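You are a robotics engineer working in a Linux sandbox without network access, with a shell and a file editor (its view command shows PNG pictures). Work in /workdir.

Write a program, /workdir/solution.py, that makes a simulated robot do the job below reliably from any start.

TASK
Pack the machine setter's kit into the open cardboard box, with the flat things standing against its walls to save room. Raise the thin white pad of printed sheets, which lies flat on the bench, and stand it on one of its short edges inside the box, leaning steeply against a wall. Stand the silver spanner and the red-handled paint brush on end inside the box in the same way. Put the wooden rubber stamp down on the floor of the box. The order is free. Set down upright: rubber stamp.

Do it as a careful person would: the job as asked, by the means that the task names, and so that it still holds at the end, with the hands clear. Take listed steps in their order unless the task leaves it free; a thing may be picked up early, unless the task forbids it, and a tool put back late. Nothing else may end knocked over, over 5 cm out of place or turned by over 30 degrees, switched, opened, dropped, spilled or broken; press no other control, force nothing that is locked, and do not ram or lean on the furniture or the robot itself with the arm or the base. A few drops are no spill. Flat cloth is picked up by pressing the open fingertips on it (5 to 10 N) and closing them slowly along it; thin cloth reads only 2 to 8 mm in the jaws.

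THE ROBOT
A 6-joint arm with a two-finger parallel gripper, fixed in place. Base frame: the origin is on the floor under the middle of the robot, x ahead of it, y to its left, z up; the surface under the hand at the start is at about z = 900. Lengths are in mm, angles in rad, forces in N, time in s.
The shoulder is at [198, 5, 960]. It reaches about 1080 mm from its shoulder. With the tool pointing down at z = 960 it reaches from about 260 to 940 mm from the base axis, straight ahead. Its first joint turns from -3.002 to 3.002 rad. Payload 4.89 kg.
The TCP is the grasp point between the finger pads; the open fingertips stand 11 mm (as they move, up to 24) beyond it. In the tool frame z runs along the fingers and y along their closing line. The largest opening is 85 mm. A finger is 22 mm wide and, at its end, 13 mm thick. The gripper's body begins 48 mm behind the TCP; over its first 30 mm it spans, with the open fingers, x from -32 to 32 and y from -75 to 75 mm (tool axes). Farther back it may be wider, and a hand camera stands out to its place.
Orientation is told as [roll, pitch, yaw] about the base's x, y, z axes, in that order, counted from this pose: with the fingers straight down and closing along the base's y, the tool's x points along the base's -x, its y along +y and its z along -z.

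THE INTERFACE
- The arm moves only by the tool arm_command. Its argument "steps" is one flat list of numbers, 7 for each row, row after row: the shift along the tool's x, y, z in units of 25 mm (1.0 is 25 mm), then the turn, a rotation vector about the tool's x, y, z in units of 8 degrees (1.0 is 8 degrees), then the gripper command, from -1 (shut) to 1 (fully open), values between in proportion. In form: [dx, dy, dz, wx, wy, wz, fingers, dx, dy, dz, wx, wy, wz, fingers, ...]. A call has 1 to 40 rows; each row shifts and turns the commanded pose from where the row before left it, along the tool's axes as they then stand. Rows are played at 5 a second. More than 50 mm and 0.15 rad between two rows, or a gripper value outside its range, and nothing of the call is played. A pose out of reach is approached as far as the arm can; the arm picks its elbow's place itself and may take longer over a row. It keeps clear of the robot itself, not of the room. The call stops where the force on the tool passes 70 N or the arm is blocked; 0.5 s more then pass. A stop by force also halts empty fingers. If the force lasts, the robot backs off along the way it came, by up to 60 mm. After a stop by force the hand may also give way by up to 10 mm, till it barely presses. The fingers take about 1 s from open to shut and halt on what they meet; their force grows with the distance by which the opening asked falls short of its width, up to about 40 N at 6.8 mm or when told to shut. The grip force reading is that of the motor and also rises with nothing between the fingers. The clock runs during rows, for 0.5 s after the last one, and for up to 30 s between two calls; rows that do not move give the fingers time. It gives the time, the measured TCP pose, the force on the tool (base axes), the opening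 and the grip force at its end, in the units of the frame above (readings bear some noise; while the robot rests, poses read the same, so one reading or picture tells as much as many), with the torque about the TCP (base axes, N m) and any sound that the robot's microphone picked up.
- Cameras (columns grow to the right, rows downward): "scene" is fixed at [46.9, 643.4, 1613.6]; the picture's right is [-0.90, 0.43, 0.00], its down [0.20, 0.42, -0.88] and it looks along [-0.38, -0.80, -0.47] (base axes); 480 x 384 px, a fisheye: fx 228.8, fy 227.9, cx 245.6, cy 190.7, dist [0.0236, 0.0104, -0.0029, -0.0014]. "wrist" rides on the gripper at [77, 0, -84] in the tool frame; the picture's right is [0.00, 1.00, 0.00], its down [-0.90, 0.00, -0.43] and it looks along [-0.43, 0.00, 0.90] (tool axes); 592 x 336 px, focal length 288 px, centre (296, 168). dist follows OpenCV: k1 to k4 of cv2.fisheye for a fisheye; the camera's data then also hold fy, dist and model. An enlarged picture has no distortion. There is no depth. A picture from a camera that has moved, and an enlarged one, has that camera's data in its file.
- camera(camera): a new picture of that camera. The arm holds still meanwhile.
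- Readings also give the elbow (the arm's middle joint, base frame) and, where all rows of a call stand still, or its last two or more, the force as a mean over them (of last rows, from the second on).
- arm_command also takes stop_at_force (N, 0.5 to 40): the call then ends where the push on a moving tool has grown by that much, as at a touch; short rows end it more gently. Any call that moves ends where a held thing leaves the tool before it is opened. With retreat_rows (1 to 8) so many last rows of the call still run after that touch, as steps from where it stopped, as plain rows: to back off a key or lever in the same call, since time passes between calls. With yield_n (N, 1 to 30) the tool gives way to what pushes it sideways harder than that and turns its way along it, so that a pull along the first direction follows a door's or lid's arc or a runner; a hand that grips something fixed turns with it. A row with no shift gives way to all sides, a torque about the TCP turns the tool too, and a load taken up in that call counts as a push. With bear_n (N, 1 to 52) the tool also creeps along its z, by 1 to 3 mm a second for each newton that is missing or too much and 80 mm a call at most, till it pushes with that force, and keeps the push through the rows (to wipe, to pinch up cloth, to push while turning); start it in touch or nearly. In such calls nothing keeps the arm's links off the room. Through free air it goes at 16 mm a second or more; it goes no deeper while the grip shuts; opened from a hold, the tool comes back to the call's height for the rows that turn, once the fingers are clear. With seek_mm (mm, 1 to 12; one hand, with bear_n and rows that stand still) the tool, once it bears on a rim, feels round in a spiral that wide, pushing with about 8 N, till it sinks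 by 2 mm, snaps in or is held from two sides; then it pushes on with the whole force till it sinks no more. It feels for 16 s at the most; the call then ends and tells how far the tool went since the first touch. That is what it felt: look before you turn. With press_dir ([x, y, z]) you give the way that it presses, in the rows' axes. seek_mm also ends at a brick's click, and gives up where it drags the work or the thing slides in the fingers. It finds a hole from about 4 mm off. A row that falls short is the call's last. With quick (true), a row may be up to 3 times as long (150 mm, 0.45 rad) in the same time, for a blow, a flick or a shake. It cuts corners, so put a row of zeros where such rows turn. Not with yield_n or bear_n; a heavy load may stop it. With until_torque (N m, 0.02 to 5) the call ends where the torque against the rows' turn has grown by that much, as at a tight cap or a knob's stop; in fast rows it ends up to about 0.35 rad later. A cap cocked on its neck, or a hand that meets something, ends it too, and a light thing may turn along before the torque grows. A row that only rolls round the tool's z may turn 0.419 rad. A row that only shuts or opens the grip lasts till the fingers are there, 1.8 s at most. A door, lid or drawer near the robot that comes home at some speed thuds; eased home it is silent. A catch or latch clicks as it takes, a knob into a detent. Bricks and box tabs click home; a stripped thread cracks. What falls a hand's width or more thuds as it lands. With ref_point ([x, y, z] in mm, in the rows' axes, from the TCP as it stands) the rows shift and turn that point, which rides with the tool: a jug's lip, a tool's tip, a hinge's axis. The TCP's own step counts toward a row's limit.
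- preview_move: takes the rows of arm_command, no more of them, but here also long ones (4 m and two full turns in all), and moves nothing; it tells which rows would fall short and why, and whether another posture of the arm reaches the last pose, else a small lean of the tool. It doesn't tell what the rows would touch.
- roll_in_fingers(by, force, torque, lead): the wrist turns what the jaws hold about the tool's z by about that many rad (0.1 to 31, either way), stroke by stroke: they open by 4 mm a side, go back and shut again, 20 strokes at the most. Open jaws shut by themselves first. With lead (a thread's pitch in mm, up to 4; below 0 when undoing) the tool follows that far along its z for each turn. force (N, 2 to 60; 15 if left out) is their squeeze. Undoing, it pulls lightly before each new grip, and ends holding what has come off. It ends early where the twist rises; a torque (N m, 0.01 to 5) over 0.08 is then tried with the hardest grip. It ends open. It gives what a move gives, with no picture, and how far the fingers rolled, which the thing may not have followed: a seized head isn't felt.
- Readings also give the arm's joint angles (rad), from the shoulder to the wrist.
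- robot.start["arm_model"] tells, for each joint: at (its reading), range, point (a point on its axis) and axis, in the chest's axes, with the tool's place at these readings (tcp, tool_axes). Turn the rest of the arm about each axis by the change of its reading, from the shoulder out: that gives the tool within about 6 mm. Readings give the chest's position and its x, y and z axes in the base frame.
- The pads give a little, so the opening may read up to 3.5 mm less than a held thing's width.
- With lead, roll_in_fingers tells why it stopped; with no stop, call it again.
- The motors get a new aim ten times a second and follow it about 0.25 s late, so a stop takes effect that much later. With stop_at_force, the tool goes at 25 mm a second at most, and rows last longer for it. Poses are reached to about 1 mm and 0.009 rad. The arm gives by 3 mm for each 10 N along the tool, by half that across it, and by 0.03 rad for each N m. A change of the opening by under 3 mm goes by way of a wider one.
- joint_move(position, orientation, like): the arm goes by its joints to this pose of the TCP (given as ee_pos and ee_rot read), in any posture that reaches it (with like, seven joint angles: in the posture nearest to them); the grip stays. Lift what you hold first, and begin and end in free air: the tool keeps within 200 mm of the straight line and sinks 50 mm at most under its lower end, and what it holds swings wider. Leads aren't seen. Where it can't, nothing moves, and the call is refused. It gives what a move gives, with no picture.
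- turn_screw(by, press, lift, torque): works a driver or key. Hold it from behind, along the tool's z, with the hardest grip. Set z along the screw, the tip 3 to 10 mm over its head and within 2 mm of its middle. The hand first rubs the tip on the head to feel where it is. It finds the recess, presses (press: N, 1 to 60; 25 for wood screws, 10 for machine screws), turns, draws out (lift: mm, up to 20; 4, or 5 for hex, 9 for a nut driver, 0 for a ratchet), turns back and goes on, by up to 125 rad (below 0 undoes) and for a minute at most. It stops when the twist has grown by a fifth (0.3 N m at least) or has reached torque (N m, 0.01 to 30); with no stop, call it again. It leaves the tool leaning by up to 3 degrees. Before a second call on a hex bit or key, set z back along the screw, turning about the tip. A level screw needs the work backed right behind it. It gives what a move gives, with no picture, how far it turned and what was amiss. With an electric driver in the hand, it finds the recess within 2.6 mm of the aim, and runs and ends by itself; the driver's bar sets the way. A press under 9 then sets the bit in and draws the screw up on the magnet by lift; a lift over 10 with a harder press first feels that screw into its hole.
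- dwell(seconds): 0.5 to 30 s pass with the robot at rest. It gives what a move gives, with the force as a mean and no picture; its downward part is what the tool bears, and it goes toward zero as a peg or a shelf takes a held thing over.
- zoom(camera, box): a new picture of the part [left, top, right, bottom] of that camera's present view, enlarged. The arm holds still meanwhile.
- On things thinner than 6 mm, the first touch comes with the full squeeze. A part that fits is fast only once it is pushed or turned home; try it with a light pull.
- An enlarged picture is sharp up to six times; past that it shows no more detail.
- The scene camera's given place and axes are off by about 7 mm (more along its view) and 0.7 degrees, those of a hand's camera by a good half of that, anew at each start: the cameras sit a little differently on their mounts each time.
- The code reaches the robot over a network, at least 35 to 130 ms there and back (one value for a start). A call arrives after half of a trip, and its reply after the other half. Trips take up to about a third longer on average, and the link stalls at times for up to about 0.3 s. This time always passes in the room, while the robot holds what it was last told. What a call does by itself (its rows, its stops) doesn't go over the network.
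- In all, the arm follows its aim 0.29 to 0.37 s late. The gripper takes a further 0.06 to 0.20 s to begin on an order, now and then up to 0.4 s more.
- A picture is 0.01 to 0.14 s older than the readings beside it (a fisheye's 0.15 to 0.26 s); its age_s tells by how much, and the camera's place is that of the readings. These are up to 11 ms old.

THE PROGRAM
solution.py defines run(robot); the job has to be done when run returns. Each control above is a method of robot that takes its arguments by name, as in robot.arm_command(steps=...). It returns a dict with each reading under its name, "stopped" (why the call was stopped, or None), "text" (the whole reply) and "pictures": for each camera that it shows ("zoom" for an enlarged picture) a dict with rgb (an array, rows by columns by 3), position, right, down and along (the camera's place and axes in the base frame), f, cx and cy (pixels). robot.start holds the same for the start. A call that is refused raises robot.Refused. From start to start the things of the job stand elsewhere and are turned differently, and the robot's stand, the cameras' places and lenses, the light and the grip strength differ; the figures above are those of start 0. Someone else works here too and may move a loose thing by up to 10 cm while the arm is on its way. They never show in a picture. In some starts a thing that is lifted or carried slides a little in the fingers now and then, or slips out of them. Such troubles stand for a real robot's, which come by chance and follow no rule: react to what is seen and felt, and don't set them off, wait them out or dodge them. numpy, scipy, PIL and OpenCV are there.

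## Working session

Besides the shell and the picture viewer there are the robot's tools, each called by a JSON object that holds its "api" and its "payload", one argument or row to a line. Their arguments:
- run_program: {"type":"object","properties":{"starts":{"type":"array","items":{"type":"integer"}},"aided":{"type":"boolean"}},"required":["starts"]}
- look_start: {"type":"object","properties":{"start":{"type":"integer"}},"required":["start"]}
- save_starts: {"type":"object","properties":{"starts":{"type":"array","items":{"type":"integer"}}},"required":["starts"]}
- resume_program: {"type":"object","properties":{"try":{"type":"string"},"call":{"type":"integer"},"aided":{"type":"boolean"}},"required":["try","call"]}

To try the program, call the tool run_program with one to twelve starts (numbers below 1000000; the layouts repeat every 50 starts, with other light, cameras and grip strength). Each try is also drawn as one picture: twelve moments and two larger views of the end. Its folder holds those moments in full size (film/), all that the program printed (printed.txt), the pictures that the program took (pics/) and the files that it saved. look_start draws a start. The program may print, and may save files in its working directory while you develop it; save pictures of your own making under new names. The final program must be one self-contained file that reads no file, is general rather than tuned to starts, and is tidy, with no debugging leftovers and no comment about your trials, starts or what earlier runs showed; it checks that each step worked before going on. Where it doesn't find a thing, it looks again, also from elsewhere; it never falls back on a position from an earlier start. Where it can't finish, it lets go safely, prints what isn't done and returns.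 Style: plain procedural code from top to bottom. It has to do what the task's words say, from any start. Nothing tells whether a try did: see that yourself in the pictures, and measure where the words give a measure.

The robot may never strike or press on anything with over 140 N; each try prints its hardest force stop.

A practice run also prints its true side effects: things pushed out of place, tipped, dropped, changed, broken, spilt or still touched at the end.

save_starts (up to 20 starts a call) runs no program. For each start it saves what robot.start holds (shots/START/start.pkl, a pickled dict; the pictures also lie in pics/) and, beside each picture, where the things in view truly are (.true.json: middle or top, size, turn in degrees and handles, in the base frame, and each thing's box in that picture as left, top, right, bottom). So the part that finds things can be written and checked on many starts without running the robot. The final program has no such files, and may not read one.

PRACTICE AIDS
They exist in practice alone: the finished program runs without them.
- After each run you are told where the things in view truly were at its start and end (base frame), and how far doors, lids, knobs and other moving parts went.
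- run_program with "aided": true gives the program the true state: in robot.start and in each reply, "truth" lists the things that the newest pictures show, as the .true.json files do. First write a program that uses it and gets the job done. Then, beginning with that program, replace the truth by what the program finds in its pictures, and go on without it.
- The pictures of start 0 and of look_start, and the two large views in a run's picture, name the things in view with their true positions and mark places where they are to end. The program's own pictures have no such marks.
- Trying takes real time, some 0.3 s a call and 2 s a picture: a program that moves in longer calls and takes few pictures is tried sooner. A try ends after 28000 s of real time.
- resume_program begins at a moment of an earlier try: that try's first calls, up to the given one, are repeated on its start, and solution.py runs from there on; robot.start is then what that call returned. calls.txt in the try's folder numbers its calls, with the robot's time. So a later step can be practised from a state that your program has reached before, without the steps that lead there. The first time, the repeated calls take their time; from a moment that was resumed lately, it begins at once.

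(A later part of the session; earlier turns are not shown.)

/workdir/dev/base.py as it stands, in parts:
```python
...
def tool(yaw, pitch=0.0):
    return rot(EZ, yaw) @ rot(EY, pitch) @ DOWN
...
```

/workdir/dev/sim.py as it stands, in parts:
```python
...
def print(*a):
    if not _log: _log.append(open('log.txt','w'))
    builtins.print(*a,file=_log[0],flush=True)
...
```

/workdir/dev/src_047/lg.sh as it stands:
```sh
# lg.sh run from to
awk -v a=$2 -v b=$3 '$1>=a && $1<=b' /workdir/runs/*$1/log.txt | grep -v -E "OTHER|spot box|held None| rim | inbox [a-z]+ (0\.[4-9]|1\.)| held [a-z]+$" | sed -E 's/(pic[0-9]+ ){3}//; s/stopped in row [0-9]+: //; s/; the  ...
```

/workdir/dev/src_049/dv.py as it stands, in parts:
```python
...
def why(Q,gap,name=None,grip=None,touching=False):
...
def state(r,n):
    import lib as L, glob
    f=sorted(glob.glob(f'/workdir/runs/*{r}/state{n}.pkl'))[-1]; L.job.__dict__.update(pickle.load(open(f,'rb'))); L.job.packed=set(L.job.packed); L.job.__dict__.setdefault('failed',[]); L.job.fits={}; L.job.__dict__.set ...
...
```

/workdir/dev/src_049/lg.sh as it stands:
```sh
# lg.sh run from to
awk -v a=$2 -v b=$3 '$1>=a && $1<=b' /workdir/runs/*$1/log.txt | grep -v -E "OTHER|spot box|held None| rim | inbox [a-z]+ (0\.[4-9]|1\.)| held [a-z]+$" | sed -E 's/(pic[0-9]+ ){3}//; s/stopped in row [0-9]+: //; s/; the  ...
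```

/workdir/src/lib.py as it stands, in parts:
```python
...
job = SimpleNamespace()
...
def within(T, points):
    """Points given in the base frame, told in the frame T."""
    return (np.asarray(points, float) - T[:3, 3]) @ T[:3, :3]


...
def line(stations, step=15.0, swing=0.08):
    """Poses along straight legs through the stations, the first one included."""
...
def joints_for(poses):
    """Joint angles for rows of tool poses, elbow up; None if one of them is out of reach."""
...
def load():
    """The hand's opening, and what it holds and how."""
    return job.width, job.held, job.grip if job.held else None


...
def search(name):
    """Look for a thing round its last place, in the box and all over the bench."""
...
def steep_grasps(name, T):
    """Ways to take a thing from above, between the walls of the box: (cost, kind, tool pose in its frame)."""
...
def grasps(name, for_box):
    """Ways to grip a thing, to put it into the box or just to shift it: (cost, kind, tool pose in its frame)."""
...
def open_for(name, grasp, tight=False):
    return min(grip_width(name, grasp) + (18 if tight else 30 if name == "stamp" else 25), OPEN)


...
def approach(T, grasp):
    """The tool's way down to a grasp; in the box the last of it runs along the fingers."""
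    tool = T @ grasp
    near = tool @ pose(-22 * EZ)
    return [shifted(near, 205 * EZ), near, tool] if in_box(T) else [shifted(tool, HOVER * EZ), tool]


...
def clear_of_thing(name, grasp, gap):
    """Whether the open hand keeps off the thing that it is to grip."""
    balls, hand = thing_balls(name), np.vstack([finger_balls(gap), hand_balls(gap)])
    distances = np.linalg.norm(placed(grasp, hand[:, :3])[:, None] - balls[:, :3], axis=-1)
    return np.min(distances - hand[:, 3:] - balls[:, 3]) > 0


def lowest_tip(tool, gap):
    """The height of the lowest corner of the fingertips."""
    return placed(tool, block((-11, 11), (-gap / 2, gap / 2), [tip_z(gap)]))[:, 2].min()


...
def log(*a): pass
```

```bash
cd /workdir/src; cat t48.py; cat dv.py; cat st.py; cat x_dev.py; cat t50.py; ls ../runs | tail -40
```

```text
from dv import *
from lib import *
import glob,re,collections
rows=[];holds=collections.Counter()
for f in sorted(glob.glob('/workdir/runs/0[34]*/log.txt')):
    run=f.split('/')[3]
    src=open(f.replace('log.txt','solution.py')).read()
    if 'NPICK' in src or 'RES=' in src or '%RES' in src: continue
    L=open(f).read().splitlines()
    sts=sorted(glob.glob(f.replace('log.txt','state*.pkl')),key=lambda s:int(re.search(r'state(\d+)',s)[1]))
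    if not sts: continue
    for i,l in enumerate(L):
        if ' held ' in l and len(l.split())==3: holds[l.split()[2]]+=1
        m=re.search(r'call(\d+) STOP .*left the tool.* p \[(.*?)\] w \S+ held (stamp|brush|pad|spanner) since (\S+)',l)
        if not m: continue
        s=[s for s in sts if int(re.search(r'state(\d+)',s)[1])>=int(m[1])]
        if not s: continue
        j=pickle.load(open(s[0],'rb')); p=np.array(m[2].split(','),float)
        land=None
        for x in L[i:i+25]:
            k=re.search(r'MOVED %s \[(.*?)\] \S+ -> \[(.*?)\] \S+ tilt (\S+)'%m[3],x)
            if k: land=np.array(k[2].split(),float); tilt=k[3]; break
        rows.append((m[3],run,within(j['bench'],p),np.degrees(np.arccos(-j['tool'][2,2])),None if land is None else within(j['bench'],land),tilt if land is not None else '',float(m[4]),land is not None and np.all(np.abs(within(j['box'],land)[:2])<BOX_HALF),j['bench_ends'],j['bench'][:3,:3].T@j['tool'][:3,2]))
print(holds,collections.Counter(r[0] for r in rows))
pickle.dump(rows,open('/tmp/drops.pkl','wb'))
for r in rows:
    if r[0]=='stamp': print(r[1],r[2].round(),'tilt',round(r[3]),r[9][:2].round(1),'off',None if r[4] is None else (r[4]-r[2]*[1,1,0]).round(),r[5],r[6],'BOX' if r[7] else '')
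import sys,pickle,time
sys.path.insert(0,'/workdir/src')
import numpy as np, cv2
NAMES={"pad of moulding recipe sheets":"pad","open cardboard box":"box","carton":"floor","spanner":"spanner","paint brush":"brush","rubber stamp":"stamp"}
def load(n,job):
    d=pickle.load(open(f'/workdir/data/cal{n}.pkl','rb'))
    job.__dict__.update(camera_fix=d['fix'],calibrated=True,things={},bench=d['bench'],bench_ends=d['ends'],width=0,held=None)
    import lib; lib.balance_white(d['views'])
    tr={}
    for v in d['views']:
        for t in v.truth or []:
            if t['name'] in NAMES: tr[NAMES[t['name']]]=t
    return d['views'],d['pts'],tr
def why(Q,gap,name=None,grip=None,touching=False):
    import lib as L
    if Q is None: return 'unreachable'
    poses,corners=L.arm_frames(Q); links,lr=L.link_balls(corners)
    hand,tips=L.hand_balls(gap),L.finger_balls(gap)
    if grip is not None: tips=np.vstack([tips,L.moved_balls(grip,L.thing_balls(name))])
    balls=np.vstack([tips,hand]); points=np.concatenate([L.placed(poses,balls[:,:3]),links],1)
    radii=np.concatenate([balls[:,3],lr]); out=[]
    for k,f in (('bench',L.from_bench(points)),('box',L.from_box(points)),('mast',L.from_mast(points)),('other',L.from_others(points,name))):
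        f=f-radii
        if touching and k in('bench','box'): f[:,:len(tips)]=np.inf
        i,j=np.unravel_index(f.argmin(),f.shape)
        out.append((f[i,j],f"{k} {f[i,j]:.0f} row {i}/{len(Q)} {balls[j].round() if j<len(balls) else 'link%d'%(j-len(balls))} at {L.within(L.job.bench,points[i,j]).round()}"))
    return min(out)[1]+f' total {L.room_at(Q,gap,name,grip,touching).min():.0f}'
def state(r,n):
    import lib as L, glob
    f=sorted(glob.glob(f'/workdir/runs/*{r}/state{n}.pkl'))[-1]; L.job.__dict__.update(pickle.load(open(f,'rb'))); L.job.packed=set(L.job.packed); L.job.__dict__.setdefault('failed',[]); L.job.fits={}; L.job.__dict__.setdefault('pad_place',None)
def setup(n):
    import lib as L; job=L.job
    views,pts,tr=load(n,job)
    t=tr.get('floor') or tr['box']; c=t.get('centre',t.get('top')); job.box=L.flat_pose(c[0],c[1],900,np.radians(t['yaw']))
    job.things={k:L.flat_pose(*tr[k]['centre'],np.radians(tr[k]['yaw'])) for k in L.SIZE}; job.packed=set(); job.failed=[]; job.pad_place=None; job.lost=set(); job.fits={}
    points=pts[(pts[:,2]>910)&L.on_bench(pts,-12)]; job.points=points[L.cKDTree(points).query(points,14)[0][:,-1]<9]
    job.points=job.points[(L.from_box(job.points)>25)&(np.abs(L.within(job.box,job.points)[:,:2])>L.BOX_HALF).any(1)]
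    L.map_clutter()
    return views,tr
def dump(r):
    import glob
    f=sorted(glob.glob(f'/workdir/runs/{r}/dump.pkl')+glob.glob(f'/workdir/runs/*_start{r}/dump.pkl'))[-1]
    d=pickle.load(open(f,'rb'))
    for v in d['views']:
        if v.rgb.ndim<3: v.rgb=cv2.imdecode(v.rgb,1); v.free=cv2.imdecode(v.free,0)
    return d
import sys,glob,re
for a in sys.argv[1:]:
  for f in sorted(glob.glob(f'/workdir/runs/{a}*/log.txt'),key=lambda f:(f[14:17],int(re.search(r'start(\d+)',f)[1]))):
    L=open(f).read().splitlines(); out=[]
    for l in L:
        l=l.strip(); w=l.split()
        if len(w)<2: continue
        if 'STOP' in l and 'held None' in l and 'left the tool' in l: continue
        if 'STOP' in l or 'SLIP' in l or 'setback' in l or 'CRASH' in l: out.append(re.sub(r'stopped in row \d+: |; the commanded pose is now the measured one \[\]','',l)[:170])
        elif w[1]=='floor' and (w[2]!='True' or abs(float(w[3]))>7): out.append(l)
        elif w[1]=='touch' and abs(float(w[2]))>2: out.append(l)
        elif w[1]=='shut' and abs(float(w[2])-float(w[3]))>4: out.append(l)
        elif w[1]=='rim' and min([float(x) for x in re.findall(r'-?[\d.]+',l.split('rim')[1])] or [0])<50: out.append(l)
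        elif w[1]=='inbox' and float(w[3])<0.4: out.append(l)
        elif w[1]=='grip' and (float(re.search(r'\] ([\d.]+)',l)[1])>9 or float(w[2])<0.35): out.append(l)
        elif w[1]=='spot' and (m:=re.search(r'err \[\s*(\S+)\s+(\S+?)\s*\] (\S+)',l)) and (max(abs(float(m[1])),abs(float(m[2])))>8 or (abs(float(m[3]))>8 and w[2] not in('stamp','pad'))) and float(w[3])>0.4 or w[1]=='spot' and float(w[3])<0.55: out.append(l)
    moves=' '.join(l.split()[2][:2]+':'+l.split()[3][:2] for l in L if ' move ' in l)
    print(f.split('/')[3],L[-1].split()[0],moves,re.sub(r"[{}'(),\[\]]|\.0",'',L[-1].split('TRUE')[1]))
    for o in out: print('    ',o)


# ---- development wrapper
import pickle, time, traceback
NAMES={"pad of moulding recipe sheets":"pad","open cardboard box":"box","carton":"floor","spanner":"spanner","paint brush":"brush","rubber stamp":"stamp"}
DEV=SimpleNamespace(views=[],truth={},lines=[],others={},n=0,t0=0,ev=[],rest={})
def tp(t): return np.array(t.get('centre',t.get('top')),float)
def take_truth(truth,where):
    tr={}
    for t in truth or []:
        k=NAMES.get(t['name'])
        if k:
            old=DEV.truth.get(k); DEV.truth[k]=t; tr[k]=t
            if old is not None and k!=job.held and k!='floor' and np.linalg.norm(tp(t)-tp(old))>2.5: log('MOVED',k,tp(old),old.get('yaw'),'->',tp(t),t.get('yaw'),'tilt',t.get('tilt'),where)
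        else:
            L=DEV.others.setdefault(t['name'],[]); p=tp(t) if ('centre' in t or 'top' in t) else None
            if p is not None and all(np.linalg.norm(p-q)>4 for q in L):
                if job.reply['t']>60 and L: log('OTHER',t['name'],p,'tilt',t.get('tilt'),'nearest',min(np.linalg.norm(p-q) for q in L),where)
                L.append(p)
    return tr
def snap():
    r=job.robot.camera(camera="wrist"); v=view_of(r["pictures"]["wrist"]); v.truth=r.get('truth'); v.width=job.width
    v.n=len(DEV.views); DEV.views.append(v); v.held=job.held; v.grip=getattr(job,'grip',None); v.box=getattr(job,'box',None); v.things=dict(job.things); v.packed=list(job.packed)
    v.tr=take_truth(v.truth,f'pic{v.n}')
    return v
def fmt(a):
    if isinstance(a,SimpleNamespace):
        s=f'pic{a.n}'
        t=a.tr.get(a.held)
        if t:
            T=a.tool@a.grip; tl=np.degrees(np.arccos(T[2,2]))
            s+=f" inhand {within(a.tool,tp(t)).round(1)} model {a.grip[:3,3].round(1)} tilt {t.get('tilt')} model {tl:.0f}"
        return s
    if isinstance(a,np.ndarray): return str(a.round(1)) if a.shape!=(4,4) else f'[{a[0,3]:.1f} {a[1,3]:.1f} {a[2,3]:.1f} y{np.degrees(yaw_of(a)):.1f}]'
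    if isinstance(a,(float,np.floating)): return f'{a:.2f}'
    return str(a)
def log(*a):
    s=' '.join(fmt(x) for x in a)
    if a[0] in('spot','inbox','deep') and a[3] is not None:
        t=DEV.truth.get('floor' if a[1]=='box' else a[1]); m=180 if a[1] in('box','stamp') else 360
        if t: s+=f" err {within(flat_pose(*tp(t),t['yaw']*DEG),a[3][:3,3])[:2].round(1)} {(np.degrees(yaw_of(a[3]))-t['yaw']+m/2)%m-m/2:.1f} tilt {t.get('tilt')}"
        if t and a[0]!='spot': s+=f" my {np.degrees(np.arccos(a[3][2,2])):.0f} dz {a[3][2,3]-tp(t)[2]:.0f}"
        s+=f' pic{len(DEV.views)-1}'
    if a[0]=='held': DEV.t0=job.reply['t']
    if a[0] in('move','over','setback'): s+=f' call{DEV.n}'; pickle.dump(state(),open(f'state{DEV.n}.pkl','wb'))
    DEV.lines.append(f"{job.reply['t']:6.1f} {s}")
class Spy:
    def __init__(s,r): s.r=r; s.start=r.start; s.Refused=r.Refused
    def __getattr__(s,k):
        def f(**kw):
            DEV.n+=1; r=getattr(s.r,k)(**kw)
            if k=='arm_command':
                st=r.get('stopped'); snd=[v for kk,v in r.items() if 'sound' in kk and v]
                if 'out of reach' in r['text']: st=r['text'][:200]
                if (st and not('stop_at_force' in kw and 'as was asked' in st)) or snd:
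                    DEV.lines.append(f"{r['t']:6.1f} call{DEV.n} STOP {str(st)[:110]} {snd} rows {len(kw['steps'])//7} p {r['ee_pos']} w {r['grip_width']} held {job.held} since {r['t']-DEV.t0:.1f}")
                t=[t for t in r.get('truth') or [] if job.held and NAMES.get(t['name'])==job.held]
                if t:
                    p=within(pose(r['ee_pos'],Rotation.from_euler("xyz",r["ee_rot"]).as_matrix()@TOOL_DOWN),tp(t[0]))
                    old=DEV.rest.get(DEV.t0,job.grip[:3,3] if 0 else p); DEV.rest[DEV.t0]=p
                    if np.linalg.norm(p-old)>2.5: DEV.lines.append(f"{r['t']:6.1f} call{DEV.n} SLIP {job.held} {old.round(1)} -> {p.round(1)} w {r['grip_width']} tilt {t[0]['tilt']} since {r['t']-DEV.t0:.1f} z {r['ee_pos'][2]}")
            return r
        return f
def state(): return {k:v for k,v in job.__dict__.items() if k not in('robot','reply','dbg')}
def packed_view(v):
    d=dict(v.__dict__); d['rgb']=cv2.imencode('.jpg',v.rgb,[cv2.IMWRITE_JPEG_QUALITY,97,cv2.IMWRITE_JPEG_SAMPLING_FACTOR,cv2.IMWRITE_JPEG_SAMPLING_FACTOR_444])[1]; d['free']=cv2.imencode('.png',v.free)[1]
    return SimpleNamespace(**d)
_run=run
def run(robot):
    t0=time.process_time(); robot=Spy(robot)
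    try: _run(robot)
    except Exception: log('CRASH',traceback.format_exc())
    log('cpu',time.process_time()-t0)
    end={k:(t.get('tilt'),t.get('foot_top_z')) for k,t in DEV.truth.items() if k in SIZE}
    log('TRUE',end)
    open('log.txt','w').write('\n'.join(DEV.lines)+'\n')
    pickle.dump(dict(views=[packed_view(v) for v in DEV.views],job=state()),open('dump.pkl','wb'))
    for l in DEV.lines:
        if 'CRASH' in l or 'setback' in l: print(l[-200:])
    print(len(job.packed),'packed')
# route profiles on the real layouts
from t39 import *
import t39
prof=[]
def to(T):
    t0=time.time(); p=route_to(T)
    if p is not None and job.held:
        P=path_poses(p,T); m=(P@job.grip)[:,:3,3]; d=within(job.bench,m)
        out=(np.abs(within(job.box,m)[:,:2])-BOX_HALF).max(1)
        prof.append((job.held,d,out,time.time()-t0))
    at(T); return '' if p is not None else 'NOROUTE '
t39.to=to
for k in ks[int(sys.argv[1])::int(sys.argv[2])]:
    job.__dict__.update(pickle.loads(pickle.dumps(rows[k]))); job.packed=set(); job.failed=[]; job.pad_place=None; job.lost=set(); job.fits={}; job.held=None; job.box_shifted=False
    job.dice=np.random.default_rng(1); job.gap=job.width=OPEN
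    n=len(prof); o=flow(); s=''
    for name,d,out,t in prof[n:]:
        hi=(d[:,2]>130)&(out>-20)
        s+=f' | {name[:2]} {len(d)/5:.1f}s hi {hi.sum()/5:.1f}s dep {d[hi,0].min():.0f} h {d[:,2].max():.0f} low {np.median(d[~hi,2]):.0f} c{t:.0f}'
    print(k,'NOROUTE' in o,s,flush=True)
pickle.dump(prof,open('/tmp/prof%s.pkl'%sys.argv[1],'wb'))
048_start333
048_start334
048_start335
048_start336
048_start337
048_start338
048_start339
048_start340
048_start341
048_start342
049_start343
049_start344
049_start345
049_start346
049_start347
049_start348
049_start349
049_start350
049_start351
049_start352
049_start353
049_start354
050_start350
051_start352
052_start352
053_start353
054_start346
055_start355
055_start356
055_start357
055_start358
055_start359
055_start360
055_start361
055_start362
055_start363
055_start364
055_start365
055_start366
056_start360
```

```bash
cd /workdir/src; cat > t57.py <<'EOF'
from dv import *
from lib import *
import glob,re,collections
holds=collections.Counter(); n=0
for f in sorted(glob.glob('/workdir/runs/0[2345]*/log.txt')):
    run=f.split('/')[3]
    src=open(f.replace('log.txt','solution.py')).read()
    if 'NPICK' in src or 'RES=' in src or '%RES' in src: continue
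    L=open(f).read().splitlines()
    sts=sorted(glob.glob(f.replace('log.txt','state*.pkl')),key=lambda s:int(re.search(r'state(\d+)',s)[1]))
    if not sts: continue
    n+=1
    for i,l in enumerate(L):
        if ' held ' in l and len(l.split())==3: holds[l.split()[2]]+=1
        m=re.search(r'call(\d+) STOP .*left the tool.* p \[(.*?)\] w \S+ held (pad) since (\S+)',l)
        if not m: continue
        s=[s for s in sts if int(re.search(r'state(\d+)',s)[1])>=int(m[1])]
        if not s: continue
        j=pickle.load(open(s[0],'rb')); p=np.array(m[2].split(','),float)
        land=None
        for x in L[i:i+25]:
            k=re.search(r'MOVED %s \[(.*?)\] \S+ -> \[(.*?)\] \S+ tilt (\S+)'%m[3],x)
            if k: land=np.array(k[2].split(),float); tilt=k[3]; break
        print(run,'since',m[4],'tcp in box',within(j['box'],p).round(),'tooltilt',round(np.degrees(np.arccos(-j['tool'][2,2]))),'land',None if land is None else (within(j['box'],land).round(),tilt), 'pad' in L[-3] if 'END' in L[-3] else '?')
print(n,holds)
EOF
python t57.py; sh lg.sh 055_start356 0 2000 170 | grep -v -E "spot|deep|inbox" | head -70
```

```text
021_start2 since 10.8 tcp in box [ 57. 268. 404.] tooltilt 35 land (array([ 98., 202.,   3.]), '0') True
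022_start108 since 10.6 tcp in box [ 22. 267. 252.] tooltilt 27 land (array([ -3., 340.,   3.]), '180') False
029_start111 since 10.7 tcp in box [-128.   -9.  382.] tooltilt 8 land (array([-235.,   10.,    3.]), '180') False
029_start134 since 11.5 tcp in box [ 39. 192. 382.] tooltilt 8 land (array([-119.,  243.,    3.]), '0') True
029_start134 since 10.9 tcp in box [ -8. 353. 325.] tooltilt 76 land (array([ 14., 391.,   3.]), '0') True
029_start135 since 20.5 tcp in box [511.  75. 211.] tooltilt 56 land (array([516.,   3.,   3.]), '0') False
029_start136 since 10.5 tcp in box [-41. 358. 195.] tooltilt 46 land (array([-30., 388.,   3.]), '0') True
033_start137 since 18.0 tcp in box [332.  79. 374.] tooltilt 39 land (array([262.,   9.,   3.]), '180') False
033_start141 since 22.0 tcp in box [-58. 401. 134.] tooltilt 57 land (array([-36., 365.,   3.]), '0') True
035_start153 since 21.8 tcp in box [-156.  269.  368.] tooltilt 21 land (array([-201.,  481.,    3.]), '180') True
035_start157 since 28.3 tcp in box [-79. 102. 363.] tooltilt 20 land (array([-32., 264.,   3.]), '180') True
035_start157 since 25.0 tcp in box [-88. 365. 209.] tooltilt 37 land (array([-103.,  356.,    3.]), '0') True
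035_start157 since 26.2 tcp in box [-108.   12.  324.] tooltilt 8 land (array([-108.,   12.,   78.]), '105') True
035_start159 since 24.5 tcp in box [-56. 429. 143.] tooltilt 62 land (array([-49., 450.,   3.]), '0') True
035_start159 since 21.4 tcp in box [ 47. 417. 275.] tooltilt 38 land (array([ 47., 418.,   3.]), '0') True
035_start160 since 30.0 tcp in box [-108.   -0.  267.] tooltilt 8 land (array([-108.,    1.,   78.]), '106') True
039_start168 since 18.7 tcp in box [-62. 386. 231.] tooltilt 38 land (array([-65., 374.,   3.]), '0') True
039_start171 since 18.3 tcp in box [-94.  65. 376.] tooltilt 9 land (array([-154.,  247.,    3.]), '0') True
039_start173 since 35.5 tcp in box [-82.   0. 216.] tooltilt 1 land (array([-106.,  -23.,   78.]), '106') True
043_start229 since 15.6 tcp in box [-18. 417. 150.] tooltilt 52 land (array([ 52., 412.,   3.]), '0') True
047_start267 since 16.1 tcp in box [107.  10. 379.] tooltilt 8 land (array([107.,   9.,  78.]), '106') True
049_start346 since 3.4 tcp in box [-484. -175.  118.] tooltilt 62 land (array([-480., -117.,    3.]), '0') True
049_start350 since 21.5 tcp in box [-53.  15. 210.] tooltilt 10 land (array([-125.,    3.,    3.]), '0') False
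049_start351 since 26.9 tcp in box [-67.   1. 195.] tooltilt 7 land (array([-56., -20.,  47.]), '31') True
049_start352 since 30.6 tcp in box [-81.  -1. 210.] tooltilt 2 land (array([-85.,  -2.,  80.]), '90') True
049_start353 since 16.3 tcp in box [-177.  375.  271.] tooltilt 22 land (array([-150.,  434.,    3.]), '0') True
049_start353 since 15.5 tcp in box [-174.  378.  217.] tooltilt 36 land (array([-160.,  340.,    3.]), '0') True
049_start353 since 17.7 tcp in box [-201.  345.  372.] tooltilt 37 land (array([-128.,  399.,    3.]), '0') True
049_start353 since 21.9 tcp in box [-115.  182.  372.] tooltilt 10 land (array([-237.,  327.,    3.]), '180') True
055_start356 since 18.8 tcp in box [103.   2. 379.] tooltilt 8 land (array([-3., 15.,  9.]), '0') False
055_start359 since 25.1 tcp in box [-104.    0.  377.] tooltilt 8 land (array([-61.,  -5.,  19.]), '11') False
055_start361 since 15.3 tcp in box [-140.  -25.  376.] tooltilt 11 land (array([-171.,  -54.,   72.]), '75') False
128 Counter({'spanner': 249, 'brush': 216, 'stamp': 189, 'pad': 149})
 78 move stamp take call32
 93 shut 31.20 32.00
 101 call40 STOP the held thing left the tool [] rows 21 p [165.9, -663.0, 1076.0] w 0.0 held stamp since 8.0
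 101 call40 SLIP stamp [-8. -0.1 35. ] -> [ 58.7 4.4 181.5] w 0.0 tilt 89 since 8.0 z 1076.0
 101 setback stamp the stamp slipped out of the fingers call40
 105 MOVED stamp [ 25. -760. 939.] 23.00 -> [ 64. -642. 916.] 17.00 tilt 89 pic17
 205 setback stamp the stamp was not found call92
 206 move brush shift call93
 223 touch 0.14
 228 shut 50.90 49.00
 247 move brush take call108
 251 MOVED brush [731. 84. 908.] 163.00 -> [710. -34. 908.] 135.00 tilt 0 pic43
 258 touch 0.25
 262 shut 29.50 26.98
 265 grip 0.64 [ 1.2 2. -2.3 0.2] 8.10 pic44 inhand [47.8 0.2 55.8] model [50.7 0.7 57.2] tilt 0 model 0
 278 call119 SLIP brush [47.8 0.2 55.8] -> [34.7 0.6 54.6] w 27.4 tilt 81 since 16.4 z 1314.1
 278 over pic45 inhand [35.3 0.6 55.4] model [48. -2.2 56.9] tilt 81 model 76 call120
 278 grip 0.68 [ 4.6 -0. -14.2 1.2] 23.66 pic45 inhand [35.3 0.6 55.4] model [48. -2.2 56.9] tilt 81 model 76
 282 over pic46 inhand [34.8 0.6 55.5] model [34.2 -1.2 51.4] tilt 76 model 76 call122
 287 grip 0.68 [0.1 0.9 0.1 0.8] 1.95 pic47 inhand [35.1 -0.1 55.4] model [34.2 -1.2 51.4] tilt 76 model 76
 297 floor True 1.95
 297 grip 0.70 [ 0. 1.3 -1.9 0.2] 4.10 pic48 inhand [35. 0.5 54.2] model [35.7 -1.2 52.7] tilt 76 model 76
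 310 MOVED brush [ 271. -432. 1014.] 40.00 -> [ 269. -434. 1013.] 41.00 tilt 75 pic49
 310 move pad slide call132
 325 touch -0.40
 325 MOVED pad [ 555. -111. 903.] 90.00 -> [ 516. -156. 903.] 90.00 tilt 0 pic51
 333 move pad slide call143
 348 touch 0.03
 358 MOVED pad [ 516. -156. 903.] 90.00 -> [523. -44. 903.] 136.00 tilt 0 pic56
 358 move pad pinch call154
 388 shut 6.00 6
 407 call162 STOP the held thing left the tool [] rows 29 p [391.1, -461.0, 1278.7] w 0.0 held pad since 18.8
 407 call162 SLIP pad [-0.2 -0. 73.3] -> [ 13.4 -52.9 380.8] w 0.0 tilt 0 since 18.8 z 1278.7
 407 setback pad the pad slipped out of the fingers call162
 415 MOVED pad [523. -44. 903.] 136.00 -> [ 330. -374. 909.] 132.00 tilt 0 pic58
 425 move pad None call173
 425 setback pad the hand has no room to take the pad call173
 449 move pad None call184
 449 setback pad the hand has no room to take the pad call184
 473 move pad None call195
 473 setback pad the hand has no room to take the pad call195
 497 move pad None call206
 497 setback pad the hand has no room to take the pad call206
 509 move spanner slide call207
 527 touch 0.97
 537 MOVED spanner [985. 279. 904.] 107.00 -> [952. 229. 904.] 86.00 tilt 1 pic80
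 546 move spanner take call220
 563 touch -0.17
 567 shut 12.90 12.60
 570 grip 0.83 [-0. 0.2 -0.8 0.8] 1.65 pic83 inhand [23.1 0.1 57.6] model [22.8 0.1 56.3] tilt 0 model 0
 580 call231 STOP the held thing left the tool [] rows 35 p [792.6, -18.9, 968.3] w 0.0 held spanner since 12.9
 580 call231 SLIP spanner [23.1 0.1 57.6] -> [ 83. 76.9 125.2] w 0.0 tilt 1 since 12.9 z 968.3
 580 setback spanner the spanner slipped out of the fingers call231
 584 MOVED spanner [951. 227. 971.] 86.00 -> [879. 111. 904.] 86.00 tilt 1 pic84
 584 move spanner take call234
 602 touch 0.09
 606 shut 13.00 12.60
 610 grip 0.85 [-0.4 0.2 -0.4 0.9] 1.62 pic86 inhand [24.6 -0.3 57.3] model [23.4 -1.4 55.1] tilt 1 model 0
 622 call245 STOP the held thing left the tool [] rows 30 p [497.1, -283.0, 1122.6] w 0.1 held spanner since 15.5
 622 call245 SLIP spanner [24.6 -0.3 57.3] -> [ 11. -14.6 231.1] w 0.1 tilt 1 since 15.5 z 1122.6
 622 setback spanner the spanner slipped out of the fingers call245
 627 MOVED spanner [878. 112. 971.] 85.00 -> [ 553. -230. 904.] 106.00 tilt 1 pic87
 627 move spanner take call248
 642 touch 0.15
 647 shut 12.50 12.60
 650 grip 0.76 [-0. 0.1 -0.7 0. ] 1.09 pic89 inhand [27.7 0.4 52.5] model [27.1 -0.1 51.3] tilt 1 model 0
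 659 call259 STOP the held thing left the tool [] rows 18 p [489.1, -301.9, 1137.1] w 0.0 held spanner since 12.4
 659 call259 SLIP spanner [27.7 0.4 52.5] -> [ 37.7 15.3 251.8] w 0.0 tilt 1 since 12.4 z 1137.1
 659 setback spanner the spanner slipped out of the fingers call259
 664 MOVED spanner [ 552. -229. 974.] 106.00 -> [ 555. -222. 904.] 76.00 tilt 1 pic90
```

```bash
cd /workdir/src; grep -E "stamp" ../runs/055_start356/log.txt | cut -c1-170 | head -60; cat v5.py; cat t30.py; cat c_find.py | sed -n 1,251p
```

```text
  51.9 spot stamp 0.84 [23.7 -760.2 939.0 y25.9] err [-1.2  0.3] 2.9 tilt 0 pic14
  78.9 move stamp take call32
  85.3 spot stamp 0.88 [25.3 -760.1 939.0 y23.5] err [ 0.2 -0.2] 0.5 tilt 0 pic16
  93.8 held stamp
 101.8 call40 STOP stopped in row 9: the held thing left the tool; the commanded pose is now the measured one [] rows 21 p [165.9, -663.0, 1076.0] w 0.0 held stamp since 
 101.8 call40 SLIP stamp [-8.  -0.1 35. ] -> [ 58.7   4.4 181.5] w 0.0 tilt 89 since 8.0 z 1076.0
 101.8 setback stamp the stamp slipped out of the fingers call40
 105.8 MOVED stamp [  25. -760.  939.] 23.00 -> [  64. -642.  916.] 17.00 tilt 89 pic17
 105.8 spot stamp 0.54 [63.2 -636.9 939.0 y103.6] err [0.8 5.1] 86.6 tilt 89 pic17
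 119.1 deep stamp 0.22 [232.9 -310.4 928.8 y43.7] pic19 pic20 pic21 pic22 err [258.5 267.7] 26.7 tilt 89 my 108 dz 13 pic22
 134.4 spot stamp 0.59 [68.4 -642.0 922.0 y-61.2] err [ 4.2 -1.3] -78.2 tilt 89 pic23
 139.8 spot stamp 0.33 [588.0 -575.3 922.0 y42.2] err [520.6 -89.5] 25.2 tilt 89 pic24
 143.6 spot stamp 0.00 None
 195.8 spot stamp 0.55 [63.3 -637.9 939.0 y107.7] err [0.6 4.1] -89.3 tilt 89 pic40
 205.2 spot stamp 0.66 [62.5 -638.0 939.0 y109.0] err [-0.3  4.3] -88.0 tilt 89 pic41
 205.2 setback stamp the stamp was not found call92
 781.2 spot stamp 0.55 [64.9 -634.7 939.0 y97.0] err [3.  6.8] 80.0 tilt 89 pic98
 797.0 deep stamp 0.34 [372.2 -319.1 928.8 y135.9] pic100 pic101 pic102 pic103 err [389.1 218.7] -61.1 tilt 89 my 108 dz 13 pic103
 814.8 spot stamp 0.59 [67.6 -642.7 922.0 y-62.4] err [ 3.2 -1.7] -79.4 tilt 89 pic104
 820.3 spot stamp 0.38 [586.4 -576.5 922.0 y43.3] err [518.7 -90.1] 26.3 tilt 89 pic105
 824.0 spot stamp 0.00 None
 873.6 spot stamp 0.74 [63.5 -641.8 916.5 y-163.5] err [-0.4  0.3] -0.5 tilt 89 pic119
 882.9 spot stamp 0.65 [63.0 -638.7 939.0 y105.7] err [0.  3.4] 88.7 tilt 89 pic120
 882.9 setback stamp the stamp was not found call347
 886.7 spot stamp 0.54 [62.7 -634.7 939.0 y105.8] err [0.9 7.4] 88.8 tilt 89 pic121
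 901.8 deep stamp 0.35 [320.6 -431.6 928.8 y149.7] pic123 pic124 pic125 pic126 err [307.  126.2] -47.3 tilt 89 my 108 dz 13 pic126
 919.7 spot stamp 0.77 [65.2 -644.8 916.5 y-162.2] err [ 0.3 -3. ] 0.8 tilt 89 pic127
 919.7 move stamp None call362
1004.2 spot stamp 0.74 [63.8 -642.4 916.5 y-164.6] err [-0.3 -0.3] -1.6 tilt 89 pic142
1004.2 setback stamp the hand has no room to take the stamp call393
1019.6 spot stamp 0.65 [62.0 -637.7 939.0 y109.0] err [-0.6  4.7] -88.0 tilt 89 pic143
1075.6 spot stamp 0.69 [64.8 -643.9 916.5 y-163.6] err [ 0.2 -2.1] -0.6 tilt 89 pic158
1085.9 spot stamp 0.67 [62.8 -637.6 939.0 y105.1] err [0.1 4.6] 88.1 tilt 89 pic159
1085.9 move stamp None call429
1170.0 spot stamp 0.74 [63.5 -642.8 916.5 y-165.2] err [-0.7 -0.6] -2.2 tilt 89 pic173
1170.0 setback stamp the hand has no room to take the stamp call459
1180.7 TRUE {'pad': (0, [906.0, 912.0]), 'spanner': (76, [905.0, 1076.0]), 'brush': (75, [905.0, 1122.0]), 'stamp': (89, [899.0, 932.0])}
from dv import *
rows=[]
for spec in sys.argv[1:]:
    r,ns=spec.split(':'); d=dump(r); ns=ns.split(','); k=0.62 if len(ns)>2 else 1.0
    rows.append(np.hstack([cv2.resize(d['views'][int(n)].rgb,None,fx=k,fy=k,interpolation=cv2.INTER_AREA) for n in ns]))
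w=max(r.shape[1] for r in rows)
cv2.imwrite('/workdir/tmp.png',np.vstack([np.pad(r,((0,0),(0,w-r.shape[1]),(0,0))) for r in rows])[...,::-1])
from dv import *
from lib import *
r,n,name=sys.argv[1:4]
state(r,n); job.failed=job.failed
T=job.things[name]; print('thing',within(job.box,T[:3,3]).round(),(job.box[:3,:3].T@T[:3,:3]).round(2).T.tolist(),job.packed)
t0=time.time(); m=next_move(name); print(m and m[0],time.time()-t0)
if m and m[0] in('shift','take'):
    tool=T@m[1]; gap=open_for(name,m[1],in_box(T)); print(within(job.box,tool[:3,3]).round(),(job.box[:3,:3].T@tool[:3,:3]).round(2).T.tolist(),gap)
    print(why(joints_for(line([tool,shifted(tool,225*EZ)])),gap,name,None,True),'fingers',(from_box(placed(tool,finger_balls(gap)[:,:3]))-7).min())
if m and m[0]=='draw':
    tool=m[1][0]; print(within(job.box,tool[:3,3]).round(),(job.box[:3,:3].T@tool[:3,:3]).round(2).T.tolist())
    print(why(joints_for(line([tool,shifted(tool,225*EZ)])),0,name,None,True))
if m is None:
    t0=time.time(); u=plan_unpack(name); print('unpack',u and u[0],time.time()-t0)


# ---------------------------------------------------------------- finding things

def warmth(colour):
    """How much each pixel has the hue of wood or cardboard."""
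    red, green, blue = np.moveaxis(colour, -1, 0)
    return ramp(red - blue, 0.17, 0.31) * ramp(red - blue, 0.85, 0.72) * ramp(red - green, 0.48, 0.38)


def traits_of(colour, level):
    """Maps of the TRAITS, and two of edge direction, for a picture laid out in cells."""
    red, green, blue = np.moveaxis(colour, -1, 0)
    grey = colour.mean(2)
    dx, dy = (cv2.Sobel(grey, cv2.CV_32F, *order, scale=1 / 8) for order in ((1, 0), (0, 1)))
    power = blur(dx * dx + dy * dy, 1.0)
    tint = blur(blue - (red + green) / 2, 0.8)
    return np.array([
        np.ones_like(grey),
        ramp(red - green, 0.45, 0.75),
        warmth(colour),
        ramp(cv2.morphologyEx(blur(grey, 1.0), cv2.MORPH_TOPHAT, np.ones((21, 21))), 0.1, 0.6),
        power / (power + 0.025 ** 2),
        ramp(level - grey, 0.7, 1.1),
        ramp(np.abs(red - blue), 0.25, 0.45),
        ramp(cv2.morphologyEx(tint, cv2.MORPH_TOPHAT, np.ones((9, 9))), 0.03, 0.2),
        ramp(blur(cv2.morphologyEx(grey, cv2.MORPH_BLACKHAT, np.ones((7, 7))), 1.5), 0.015, 0.08),
        ramp(cv2.morphologyEx(blur(grey, 1.0), cv2.MORPH_BLACKHAT, np.ones((21, 21))), 0.05, 0.5),
        blur(dx * dx - dy * dy, 1.0) / (power + 0.025 ** 2),
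        blur(2 * dx * dy, 1.0) / (power + 0.025 ** 2)])


def trait_maps(views, plane, half, masks):
    """The traits on a patch of a plane, blended over the views; the last 12 are edges by direction."""
    x, y = np.meshgrid(*(np.arange(-reach, reach + CELL, CELL, np.float32) for reach in half))
    points = placed(plane, np.dstack([x, y, 0 * x]))
    sums = np.zeros((len(TRAITS) + 2,) + x.shape, np.float32)
    for view, mask in zip(views, masks):
        spots = pixels(view, points).astype(np.float32)
        seen = cv2.erode(sample(mask, spots), np.ones((5, 5))) > 0
        if seen.any():
            rows, columns = np.nonzero(seen)
            part = np.s_[max(rows.min() - 8, 0):rows.max() + 8, max(columns.min() - 8, 0):columns.max() + 8]
            far = np.linalg.norm(points[part] - view.pose[:3, 3], axis=-1)
            colour = blur(log_colour(view), max(0.5, 0.4 * CELL * view.lens[0, 0] / far[seen[part]].min()))
            laid_out = cv2.remap(colour, spots[part], None, cv2.INTER_LINEAR, borderMode=cv2.BORDER_REPLICATE)
            traits = traits_of(laid_out, np.percentile(colour[view.free > 0].mean(1), 80))
            sums[:, part[0], part[1]] += traits * (seen[part] * (1000 / far) ** 4).astype(np.float32)
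    maps = sums / np.maximum(sums[0], 1e-6)
    edges = [maps[-2] * np.cos(angle) + maps[-1] * np.sin(angle) for angle in np.arange(12) * np.pi / 6]
    return np.concatenate([maps[:-2], edges]).astype(np.float32)


def outline(name, grown=0.0, count=48):
    """Points (x, y, direction of the normal) round a thing as seen from above."""
    if name in ("spanner", "brush"):
        x = np.linspace(-0.5, 0.5, 60) * SIZE[name][0]
        side = np.column_stack([x, half_width(name, x)])
        corners = np.vstack([side * [1, -1], side[::-1]])
    else:
        half = RIM_HALF if name == "box" else np.array(SIZE[name][:2]) / 2
        corners = np.array([(-1, -1), (1, -1), (1, 1), (-1, 1)]) * half
    corners = np.vstack([corners, corners[0]])
    legs = np.diff(corners, axis=0)
    way = np.concatenate([[0], np.cumsum(np.linalg.norm(legs, axis=1))])
    stops = (np.arange(count) + 0.5) * way[-1] / count
    leg = unit(legs[np.searchsorted(way, stops) - 1])
    normal = np.column_stack([leg[:, 1], -leg[:, 0]])
    points = np.column_stack([np.interp(stops, way, values) for values in corners.T]) + grown * normal
    return np.column_stack([points, np.arctan2(normal[:, 1], normal[:, 0])])


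def probe_rows(cues):
    """One row for each spot of each cue (trait, weight, spots, ...); the spots share their cue's weight."""
    return np.array([(*spot, (*TRAITS, "edge").index(trait), weight / len(spots), *more)
                     for trait, weight, spots, *more in cues for spot in spots])


def looks_of(name):
    """What a thing looks like from above: rows of x, y, direction, trait and weight."""
    def patch(xs, ys):
        return block(xs, ys, [0])

    rim = outline(name.split()[0])
    if name == "pad back":
        card = patch(range(-60, 61, 20), range(-40, 41, 20))
        cues = [("edge", 0.55, rim), ("warm", 0.35, card), ("warm", -0.5, outline("pad", 7)), ("busy", -0.6, card)]
    elif name == "box":
        cues = [("warm", 0.7, outline(name, -3)), ("warm", -0.7, outline(name, 3)), ("warm", 0.3, outline(name, -15)),
                ("warm", -0.3, outline(name, 15))]
    elif name == "spanner":
        body = patch(range(-60, 61, 10), [0])
        ends = patch([-106, -99, 101, 108], [-5, 0, 5])
        cues = [("edge", 0.5, rim), ("shade", 0.2, body), ("shade", 0.2, patch([-78, -75], [-1.5, 1.5])),
                ("busy", 0.1, patch([64, 72, 80], [-11, 11])), ("busy", -0.5, outline(name, 13)), ("shade", -0.4, ends),
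                ("vivid", -0.5, body), ("dark", -0.2, body)]
    elif name == "spanner edge":
        xs, ends = range(-84, 85, 6), patch([-108, -100, 100, 108], [-4, 0, 4])
        band = patch(xs, (-14, -7, 0, 7, 14))
        cues = [("ink", 0.85, patch(xs, (-2.5, 2.5))), ("pale", 0.15, patch(xs, [0])), ("ink", -0.7, ends),
                ("ink", -1.0, patch(xs, (-17, -12, 12, 17))), ("vivid", -1.0, band), ("dark", -1.0, band)]
    elif name == "brush":
        cues = [("edge", 0.3, rim), ("red", 0.4, outline(name, -6)[rim[:, 0] < 9]), ("red", -0.3, outline(name, 6)),
                ("dark", 0.3, patch([59, 82, 104], [-19, 0, 19])), ("dark", -0.3, outline(name, 6)),
                ("red", -0.1, patch([21, 46], [-15, 0, 15])), ("dark", -0.1, patch([21, 46], [-15, 0, 15]))]
    else:
        text = np.vstack([patch([-58, -46, 14, 26], range(-40, 21, 12)), patch(range(-60, 61, 12), [36])])
        blank = np.vstack([patch([-12, -2, 62], range(-40, 21, 12)), patch([48], [-40, -28, 8, 20])])
        cues = [("edge", 0.45, rim), ("spine", 0.2, patch(range(-66, 67, 12), [51])), ("ink", 0.35, text),
                ("ink", -0.35, blank), ("vivid", -0.5, text), ("dark", -0.5, text)]
    return probe_rows(cues)


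def probes_at(looks, yaw):
    """Cell offsets and map numbers of a thing's probes when it is turned by yaw."""
    direction = np.round((looks[:, 2] + yaw) * 12 / np.pi) % 12
    layers = looks[:, 3] + np.where(looks[:, 3] == len(TRAITS), direction, 0)
    return looks[:, :2] @ turn(EZ, yaw)[:2, :2].T / CELL, layers.astype(int)


def match(looks, views, masks, plane, half, bonus=0.0):
    """A few (likeness, pose), best first, of a thing with these looks in the plane, within `half` of its origin.

    A pose close to the plane's own frame is preferred by the bonus.
    """
    border = int(np.linalg.norm(looks[:, :2], axis=1).max() / (2 * CELL)) + 2
    half = (np.ceil(np.array(half) / (2 * CELL)) + border) * 2 * CELL
    maps = trait_maps(views, plane, half, masks)
    coarse = np.array([cv2.pyrDown(layer) for layer in maps])
    height, width = np.array(coarse.shape[1:]) - 2 * border
    best, best_yaw = np.full((height, width), -1, np.float32), np.zeros((height, width))
    for yaw in np.arange(0, 360, 4) * DEG:
        offsets, layers = probes_at(looks, yaw)
        score = np.zeros_like(best)
        for (u, v), layer, weight in zip(np.round(offsets / 2).astype(int) + border, layers, looks[:, 4]):
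            cv2.scaleAdd(coarse[layer, v:v + height, u:u + width], weight, score, score)
        best_yaw[score > best] = yaw
        best = np.maximum(best, score)
    seeds = [np.zeros(3)]
    for _ in range(3):
        v, u = np.unravel_index(best.argmax(), best.shape)
        seeds += [np.array([*((np.array([u, v]) + border) * 2 * CELL - half), 60 * (best_yaw[v, u] - flip)])
                  for flip in (0, np.pi)]
        cv2.circle(best, (int(u), int(v)), 8, -1, -1)

    def probe(x, layers):
        spots = probes_at(looks, x[2] / 60)[0] + (x[:2] + half) / CELL
        return ndimage.map_coordinates(maps, [layers, spots[:, 1], spots[:, 0]], order=1)

    found = []
    for seed in seeds:
        layers = probes_at(looks, seed[2] / 60)[1]
        fit = climb(lambda x: probe(x, layers) @ looks[:, 4], seed, 2.0)
        likeness = probe(fit, layers) @ looks[:, 4] / max(probe(fit, 0 * layers) @ np.maximum(looks[:, 4], 0), 0.6)
        close = np.hypot(*fit[:2]) < 12 and abs(wrap(fit[2] / 60)) < 0.15
        found.append((likeness + bonus * close, likeness, plane @ flat_pose(*fit[:2], 0, fit[2] / 60)))
    return [entry[1:] for entry in sorted(found, key=lambda entry: -entry[0])]


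def likeliest(found):
    return max(found, key=lambda entry: entry[0], default=(0.0, None))


def climb(worth, start, step):
    """The nearest summit of a function."""
    simplex = start + np.vstack([0 * start, step * np.eye(len(start))])
    options = dict(initial_simplex=simplex, xatol=0.05, fatol=1e-4)
    return minimize(lambda x: -worth(x), start, method="Nelder-Mead", options=options).x


STAMP_RESTS = [pose(39 * EZ), pose(16.5 * EZ, turn(EX, 89 * DEG)), pose(22 * EZ, turn(EY, 108 * DEG))]


def stamp_shape(view, T):
    """Mask of the pixels that the stamp would fill."""
    ring = np.array([heading(angle) for angle in np.arange(8) * np.pi / 4])
    knob = [ring * KNOB_RADIUS * np.cos(lift) + (KNOB_Z + KNOB_RADIUS * np.sin(lift)) * EZ
            for lift in np.array([-0.6, 0, 0.6, 1.2])]
    shape = np.zeros(view.free.shape, np.uint8)
    neck = [7 * ring - 17 * EZ, 10 * ring + 10 * EZ]
    for part in (block((-31, 31), (-16, 16), (-36, -17)), np.vstack(neck), np.vstack(knob)):
        blot(shape, view, placed(T, part), 1)
    return shape


def stamp_likeness(cuts, T):
    """How much more wood the views show within the stamp's outline, but for its label, than just round it."""
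    sums = np.zeros(4)
    for cut in cuts:
        shape = stamp_shape(cut, T)
        ring = cv2.dilate(shape, np.ones((7, 7))) - shape
        side = 16 * np.sign(within(T, cut.pose[:3, 3])[1])
        blot(shape, cut, placed(T, block((-26, 26), [side], (-37, -22))), 0)
        sums += [np.vdot(area, values) for area in (shape, ring) for values in (cut.wood, cut.free)]
    return sums[0] / max(sums[1], 300 * len(cuts)) - sums[2] / max(sums[3], 1)


def cut_out(view, wood, mask, point):
    """The surroundings of a point in a view, at a fixed scale."""
    scale = np.linalg.norm(point - view.pose[:3, 3]) / view.lens[0, 0] / CELL
    warp = np.diag([scale, scale, 1])
    warp[:2, 2] = 55 - scale * pixels(view, point)
    wood, free = (cv2.warpAffine(np.float32(image), warp[:2], (110, 110)) for image in (wood * mask, mask))
    return SimpleNamespace(pose=view.pose, lens=warp @ view.lens, wood=wood, free=free)


def match_stamp(views, masks, allowed):
    """The likeliest (likeness, pose) of the stamp on the bench, at a place that is allowed."""
    woods = [warmth(blur(log_colour(view), 0.7)) for view in views]
    seeds = []
    for view, mask, wood in zip(views, masks, woods):
        blobs = cv2.morphologyEx(np.uint8(wood > 0.5) * mask, cv2.MORPH_OPEN, np.ones((3, 3)))
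        _, _, stats, middles = cv2.connectedComponentsWithStats(blobs)
        for area, point in zip(stats[1:, 4], at_height(view, middles[1:], BENCH_Z + 30)):
            area *= (within(view.pose, point)[2] / view.lens[0, 0]) ** 2
            if 900 < area < 7000 and allowed(point) and all(np.linalg.norm(point - seed) > 15 for seed in seeds):
                seeds.append(point)
    found = []
    for seed in seeds:
        order = np.argsort([np.linalg.norm(view.pose[:3, 3] - seed) for view in views])
        cuts = [cut_out(views[k], woods[k], masks[k], seed) for k in order]
        cuts = [cut for cut in cuts if cut.free[40:70, 40:70].mean() > 0.4][:4]
        rests = STAMP_RESTS + [shifted(STAMP_RESTS[1], 15 * EY)]
        trials = [(stamp_likeness(cuts, flat_pose(*seed[:2], BENCH_Z, yaw) @ rest), yaw, rest)
                  for rest, yaw in product(rests, np.arange(12) * np.pi / 6)]
        for likeness, yaw, rest in sorted(trials, key=lambda trial: -trial[0])[:4]:
            if likeness > 0.25:
                def stand(x):
                    return flat_pose(x[0], x[1], BENCH_Z, x[2] / 25) @ rest
                T = stand(climb(lambda x: stamp_likeness(cuts, stand(x)), np.array([*seed[:2], 25 * yaw]), 5.0))
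                found.append((stamp_likeness(cuts, T), T))
    return likeliest(found)


def beside_box(view):
    """Mask of the pixels that neither the hand nor the box hides."""
    across = np.linspace(-1, 1, 9)
    walls = block(*np.outer(RIM_HALF + 3, across), np.linspace(0, RIM_Z - BENCH_Z, 6))
    flaps = block(*np.outer(BOX_HALF + BOX_SKIRT, across), [95])
    mask = view.free.copy()
    blot(mask, view, placed(job.box, np.vstack([walls, flaps])), 0)
    return mask


def beside_held(view):
    """Mask of the pixels that neither the hand nor what it holds hides."""
    mask = view.free.copy()
    if job.held:
        corners = block(*np.outer(np.array(SIZE[job.held]) / 2 + 6, (-1, 1)))
        blot(mask, view, placed(view.tool @ job.grip, corners), 0)
    return mask
```

```bash
cd /workdir/src; python v5.py 055_start356:17,23,41 055_start356:119,127,142; cat > t58.py <<'EOF'
from dv import *
from lib import *
state('055_start356',362)
T=job.things['stamp']; print(T.round(2), within(job.bench,T[:3,3]).round(), within(job.box,T[:3,3]).round(), job.bench_ends, job.bench.round(2), job.box.round(2))
import collections
c=collections.Counter()
for cost,kind,grasp in list(grasps('stamp',False))+list(steep_grasps('stamp',T)):
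    gap=open_for('stamp',grasp); tool=T@grasp
    if lowest_tip(tool,gap)<901: c['low']+=1; continue
    if kind is None and not clear_of_thing('stamp',grasp,gap): c['thing']+=1; continue
    w=why(joints_for(line(approach(T,grasp))),gap,'stamp',None,True)
    c[w.split()[0]]+=1
    if 'total' in w and float(w.split()[-1])>-12: print(round(cost),kind,w)
print(c)
EOF
python t58.py | tail -40
```

```text
19 None box 8 row 5/6 link36 at [-54. -43. 213.] total 8
0 None mast 1 row 0/6 link16 at [-217. -143.  435.] total 1
6 None mast 18 row 1/6 link16 at [-206. -129.  430.] total 18
12 None bench 28 row 5/6 [  0.  51. -32.  12.] at [ 135. -343.   40.] total 28
2 None mast 7 row 5/6 link13 at [-220. -122.  435.] total 7
8 None mast 22 row 5/6 link13 at [-213. -108.  438.] total 22
8 None mast -8 row 5/6 link13 at [-224. -142.  427.] total -8
15 None bench 30 row 5/6 [  0.  51. -32.  12.] at [ 143. -348.   42.] total 30
2 None mast -8 row 1/6 link17 at [-224. -152.  416.] total -8
8 None mast 10 row 1/6 link17 at [-213. -136.  411.] total 10
15 None box 7 row 5/6 link28 at [  29. -202.  208.] total 7
3 None mast 15 row 0/6 link13 at [-197. -142.  417.] total 15
10 None mast 27 row 0/6 link13 at [-193. -125.  424.] total 27
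10 None mast 5 row 0/6 link13 at [-199. -163.  407.] total 5
17 None bench 28 row 5/6 [  0.  51. -32.  12.] at [ 150. -353.   40.] total 28
17 None mast 1 row 0/6 link13 at [-200. -184.  394.] total 1
10 None mast -2 row 5/6 link17 at [-224. -139.  379.] total -2
17 None box -10 row 5/6 link28 at [  -7. -189.  173.] total -10
4 None box 20 row 5/6 link36 at [-56.  -6. 232.] total 20
12 None box 25 row 5/6 link36 at [-57.  13. 237.] total 25
12 None box 14 row 5/6 link36 at [-55. -26. 223.] total 14
19 None bench 26 row 5/6 [  0.  51. -32.  12.] at [ 155. -357.   38.] total 26
19 None box 8 row 5/6 link36 at [-54. -43. 213.] total 8
3 None mast 6 row 5/6 link13 at [-218. -126.  432.] total 6
4 None mast 0 row 5/6 link15 at [-220. -139.  423.] total 0
4 None mast 14 row 0/6 link13 at [-200. -138.  420.] total 14
6 None mast -9 row 4/6 link16 at [-223. -152.  403.] total -9
6 None box 20 row 5/6 link36 at [-55.  -5. 231.] total 20
7 None box -6 row 5/6 link37 at [-27. -33. 224.] total -6
3 None mast 6 row 5/6 link13 at [-218. -126.  432.] total 6
4 None mast 14 row 0/6 link13 at [-200. -138.  420.] total 14
4 None mast 0 row 5/6 link15 at [-220. -139.  423.] total 0
6 None box 20 row 5/6 link36 at [-55.  -5. 231.] total 20
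6 None mast -9 row 4/6 link16 at [-223. -152.  403.] total -9
7 None box -6 row 5/6 link37 at [-27. -33. 224.] total -6
6 None other 29 row 5/6 link28 at [ 124. -226.  235.] total 29
7 None box -4 row 5/6 link28 at [ 137. -196.  209.] total -4
6 None other 29 row 5/6 link28 at [ 124. -226.  235.] total 29
7 None box -4 row 5/6 link28 at [ 137. -196.  209.] total -4
Counter({'low': 340, 'mast': 76, 'unreachable': 63, 'bench': 23, 'box': 20, 'thing': 20, 'other': 2})
```

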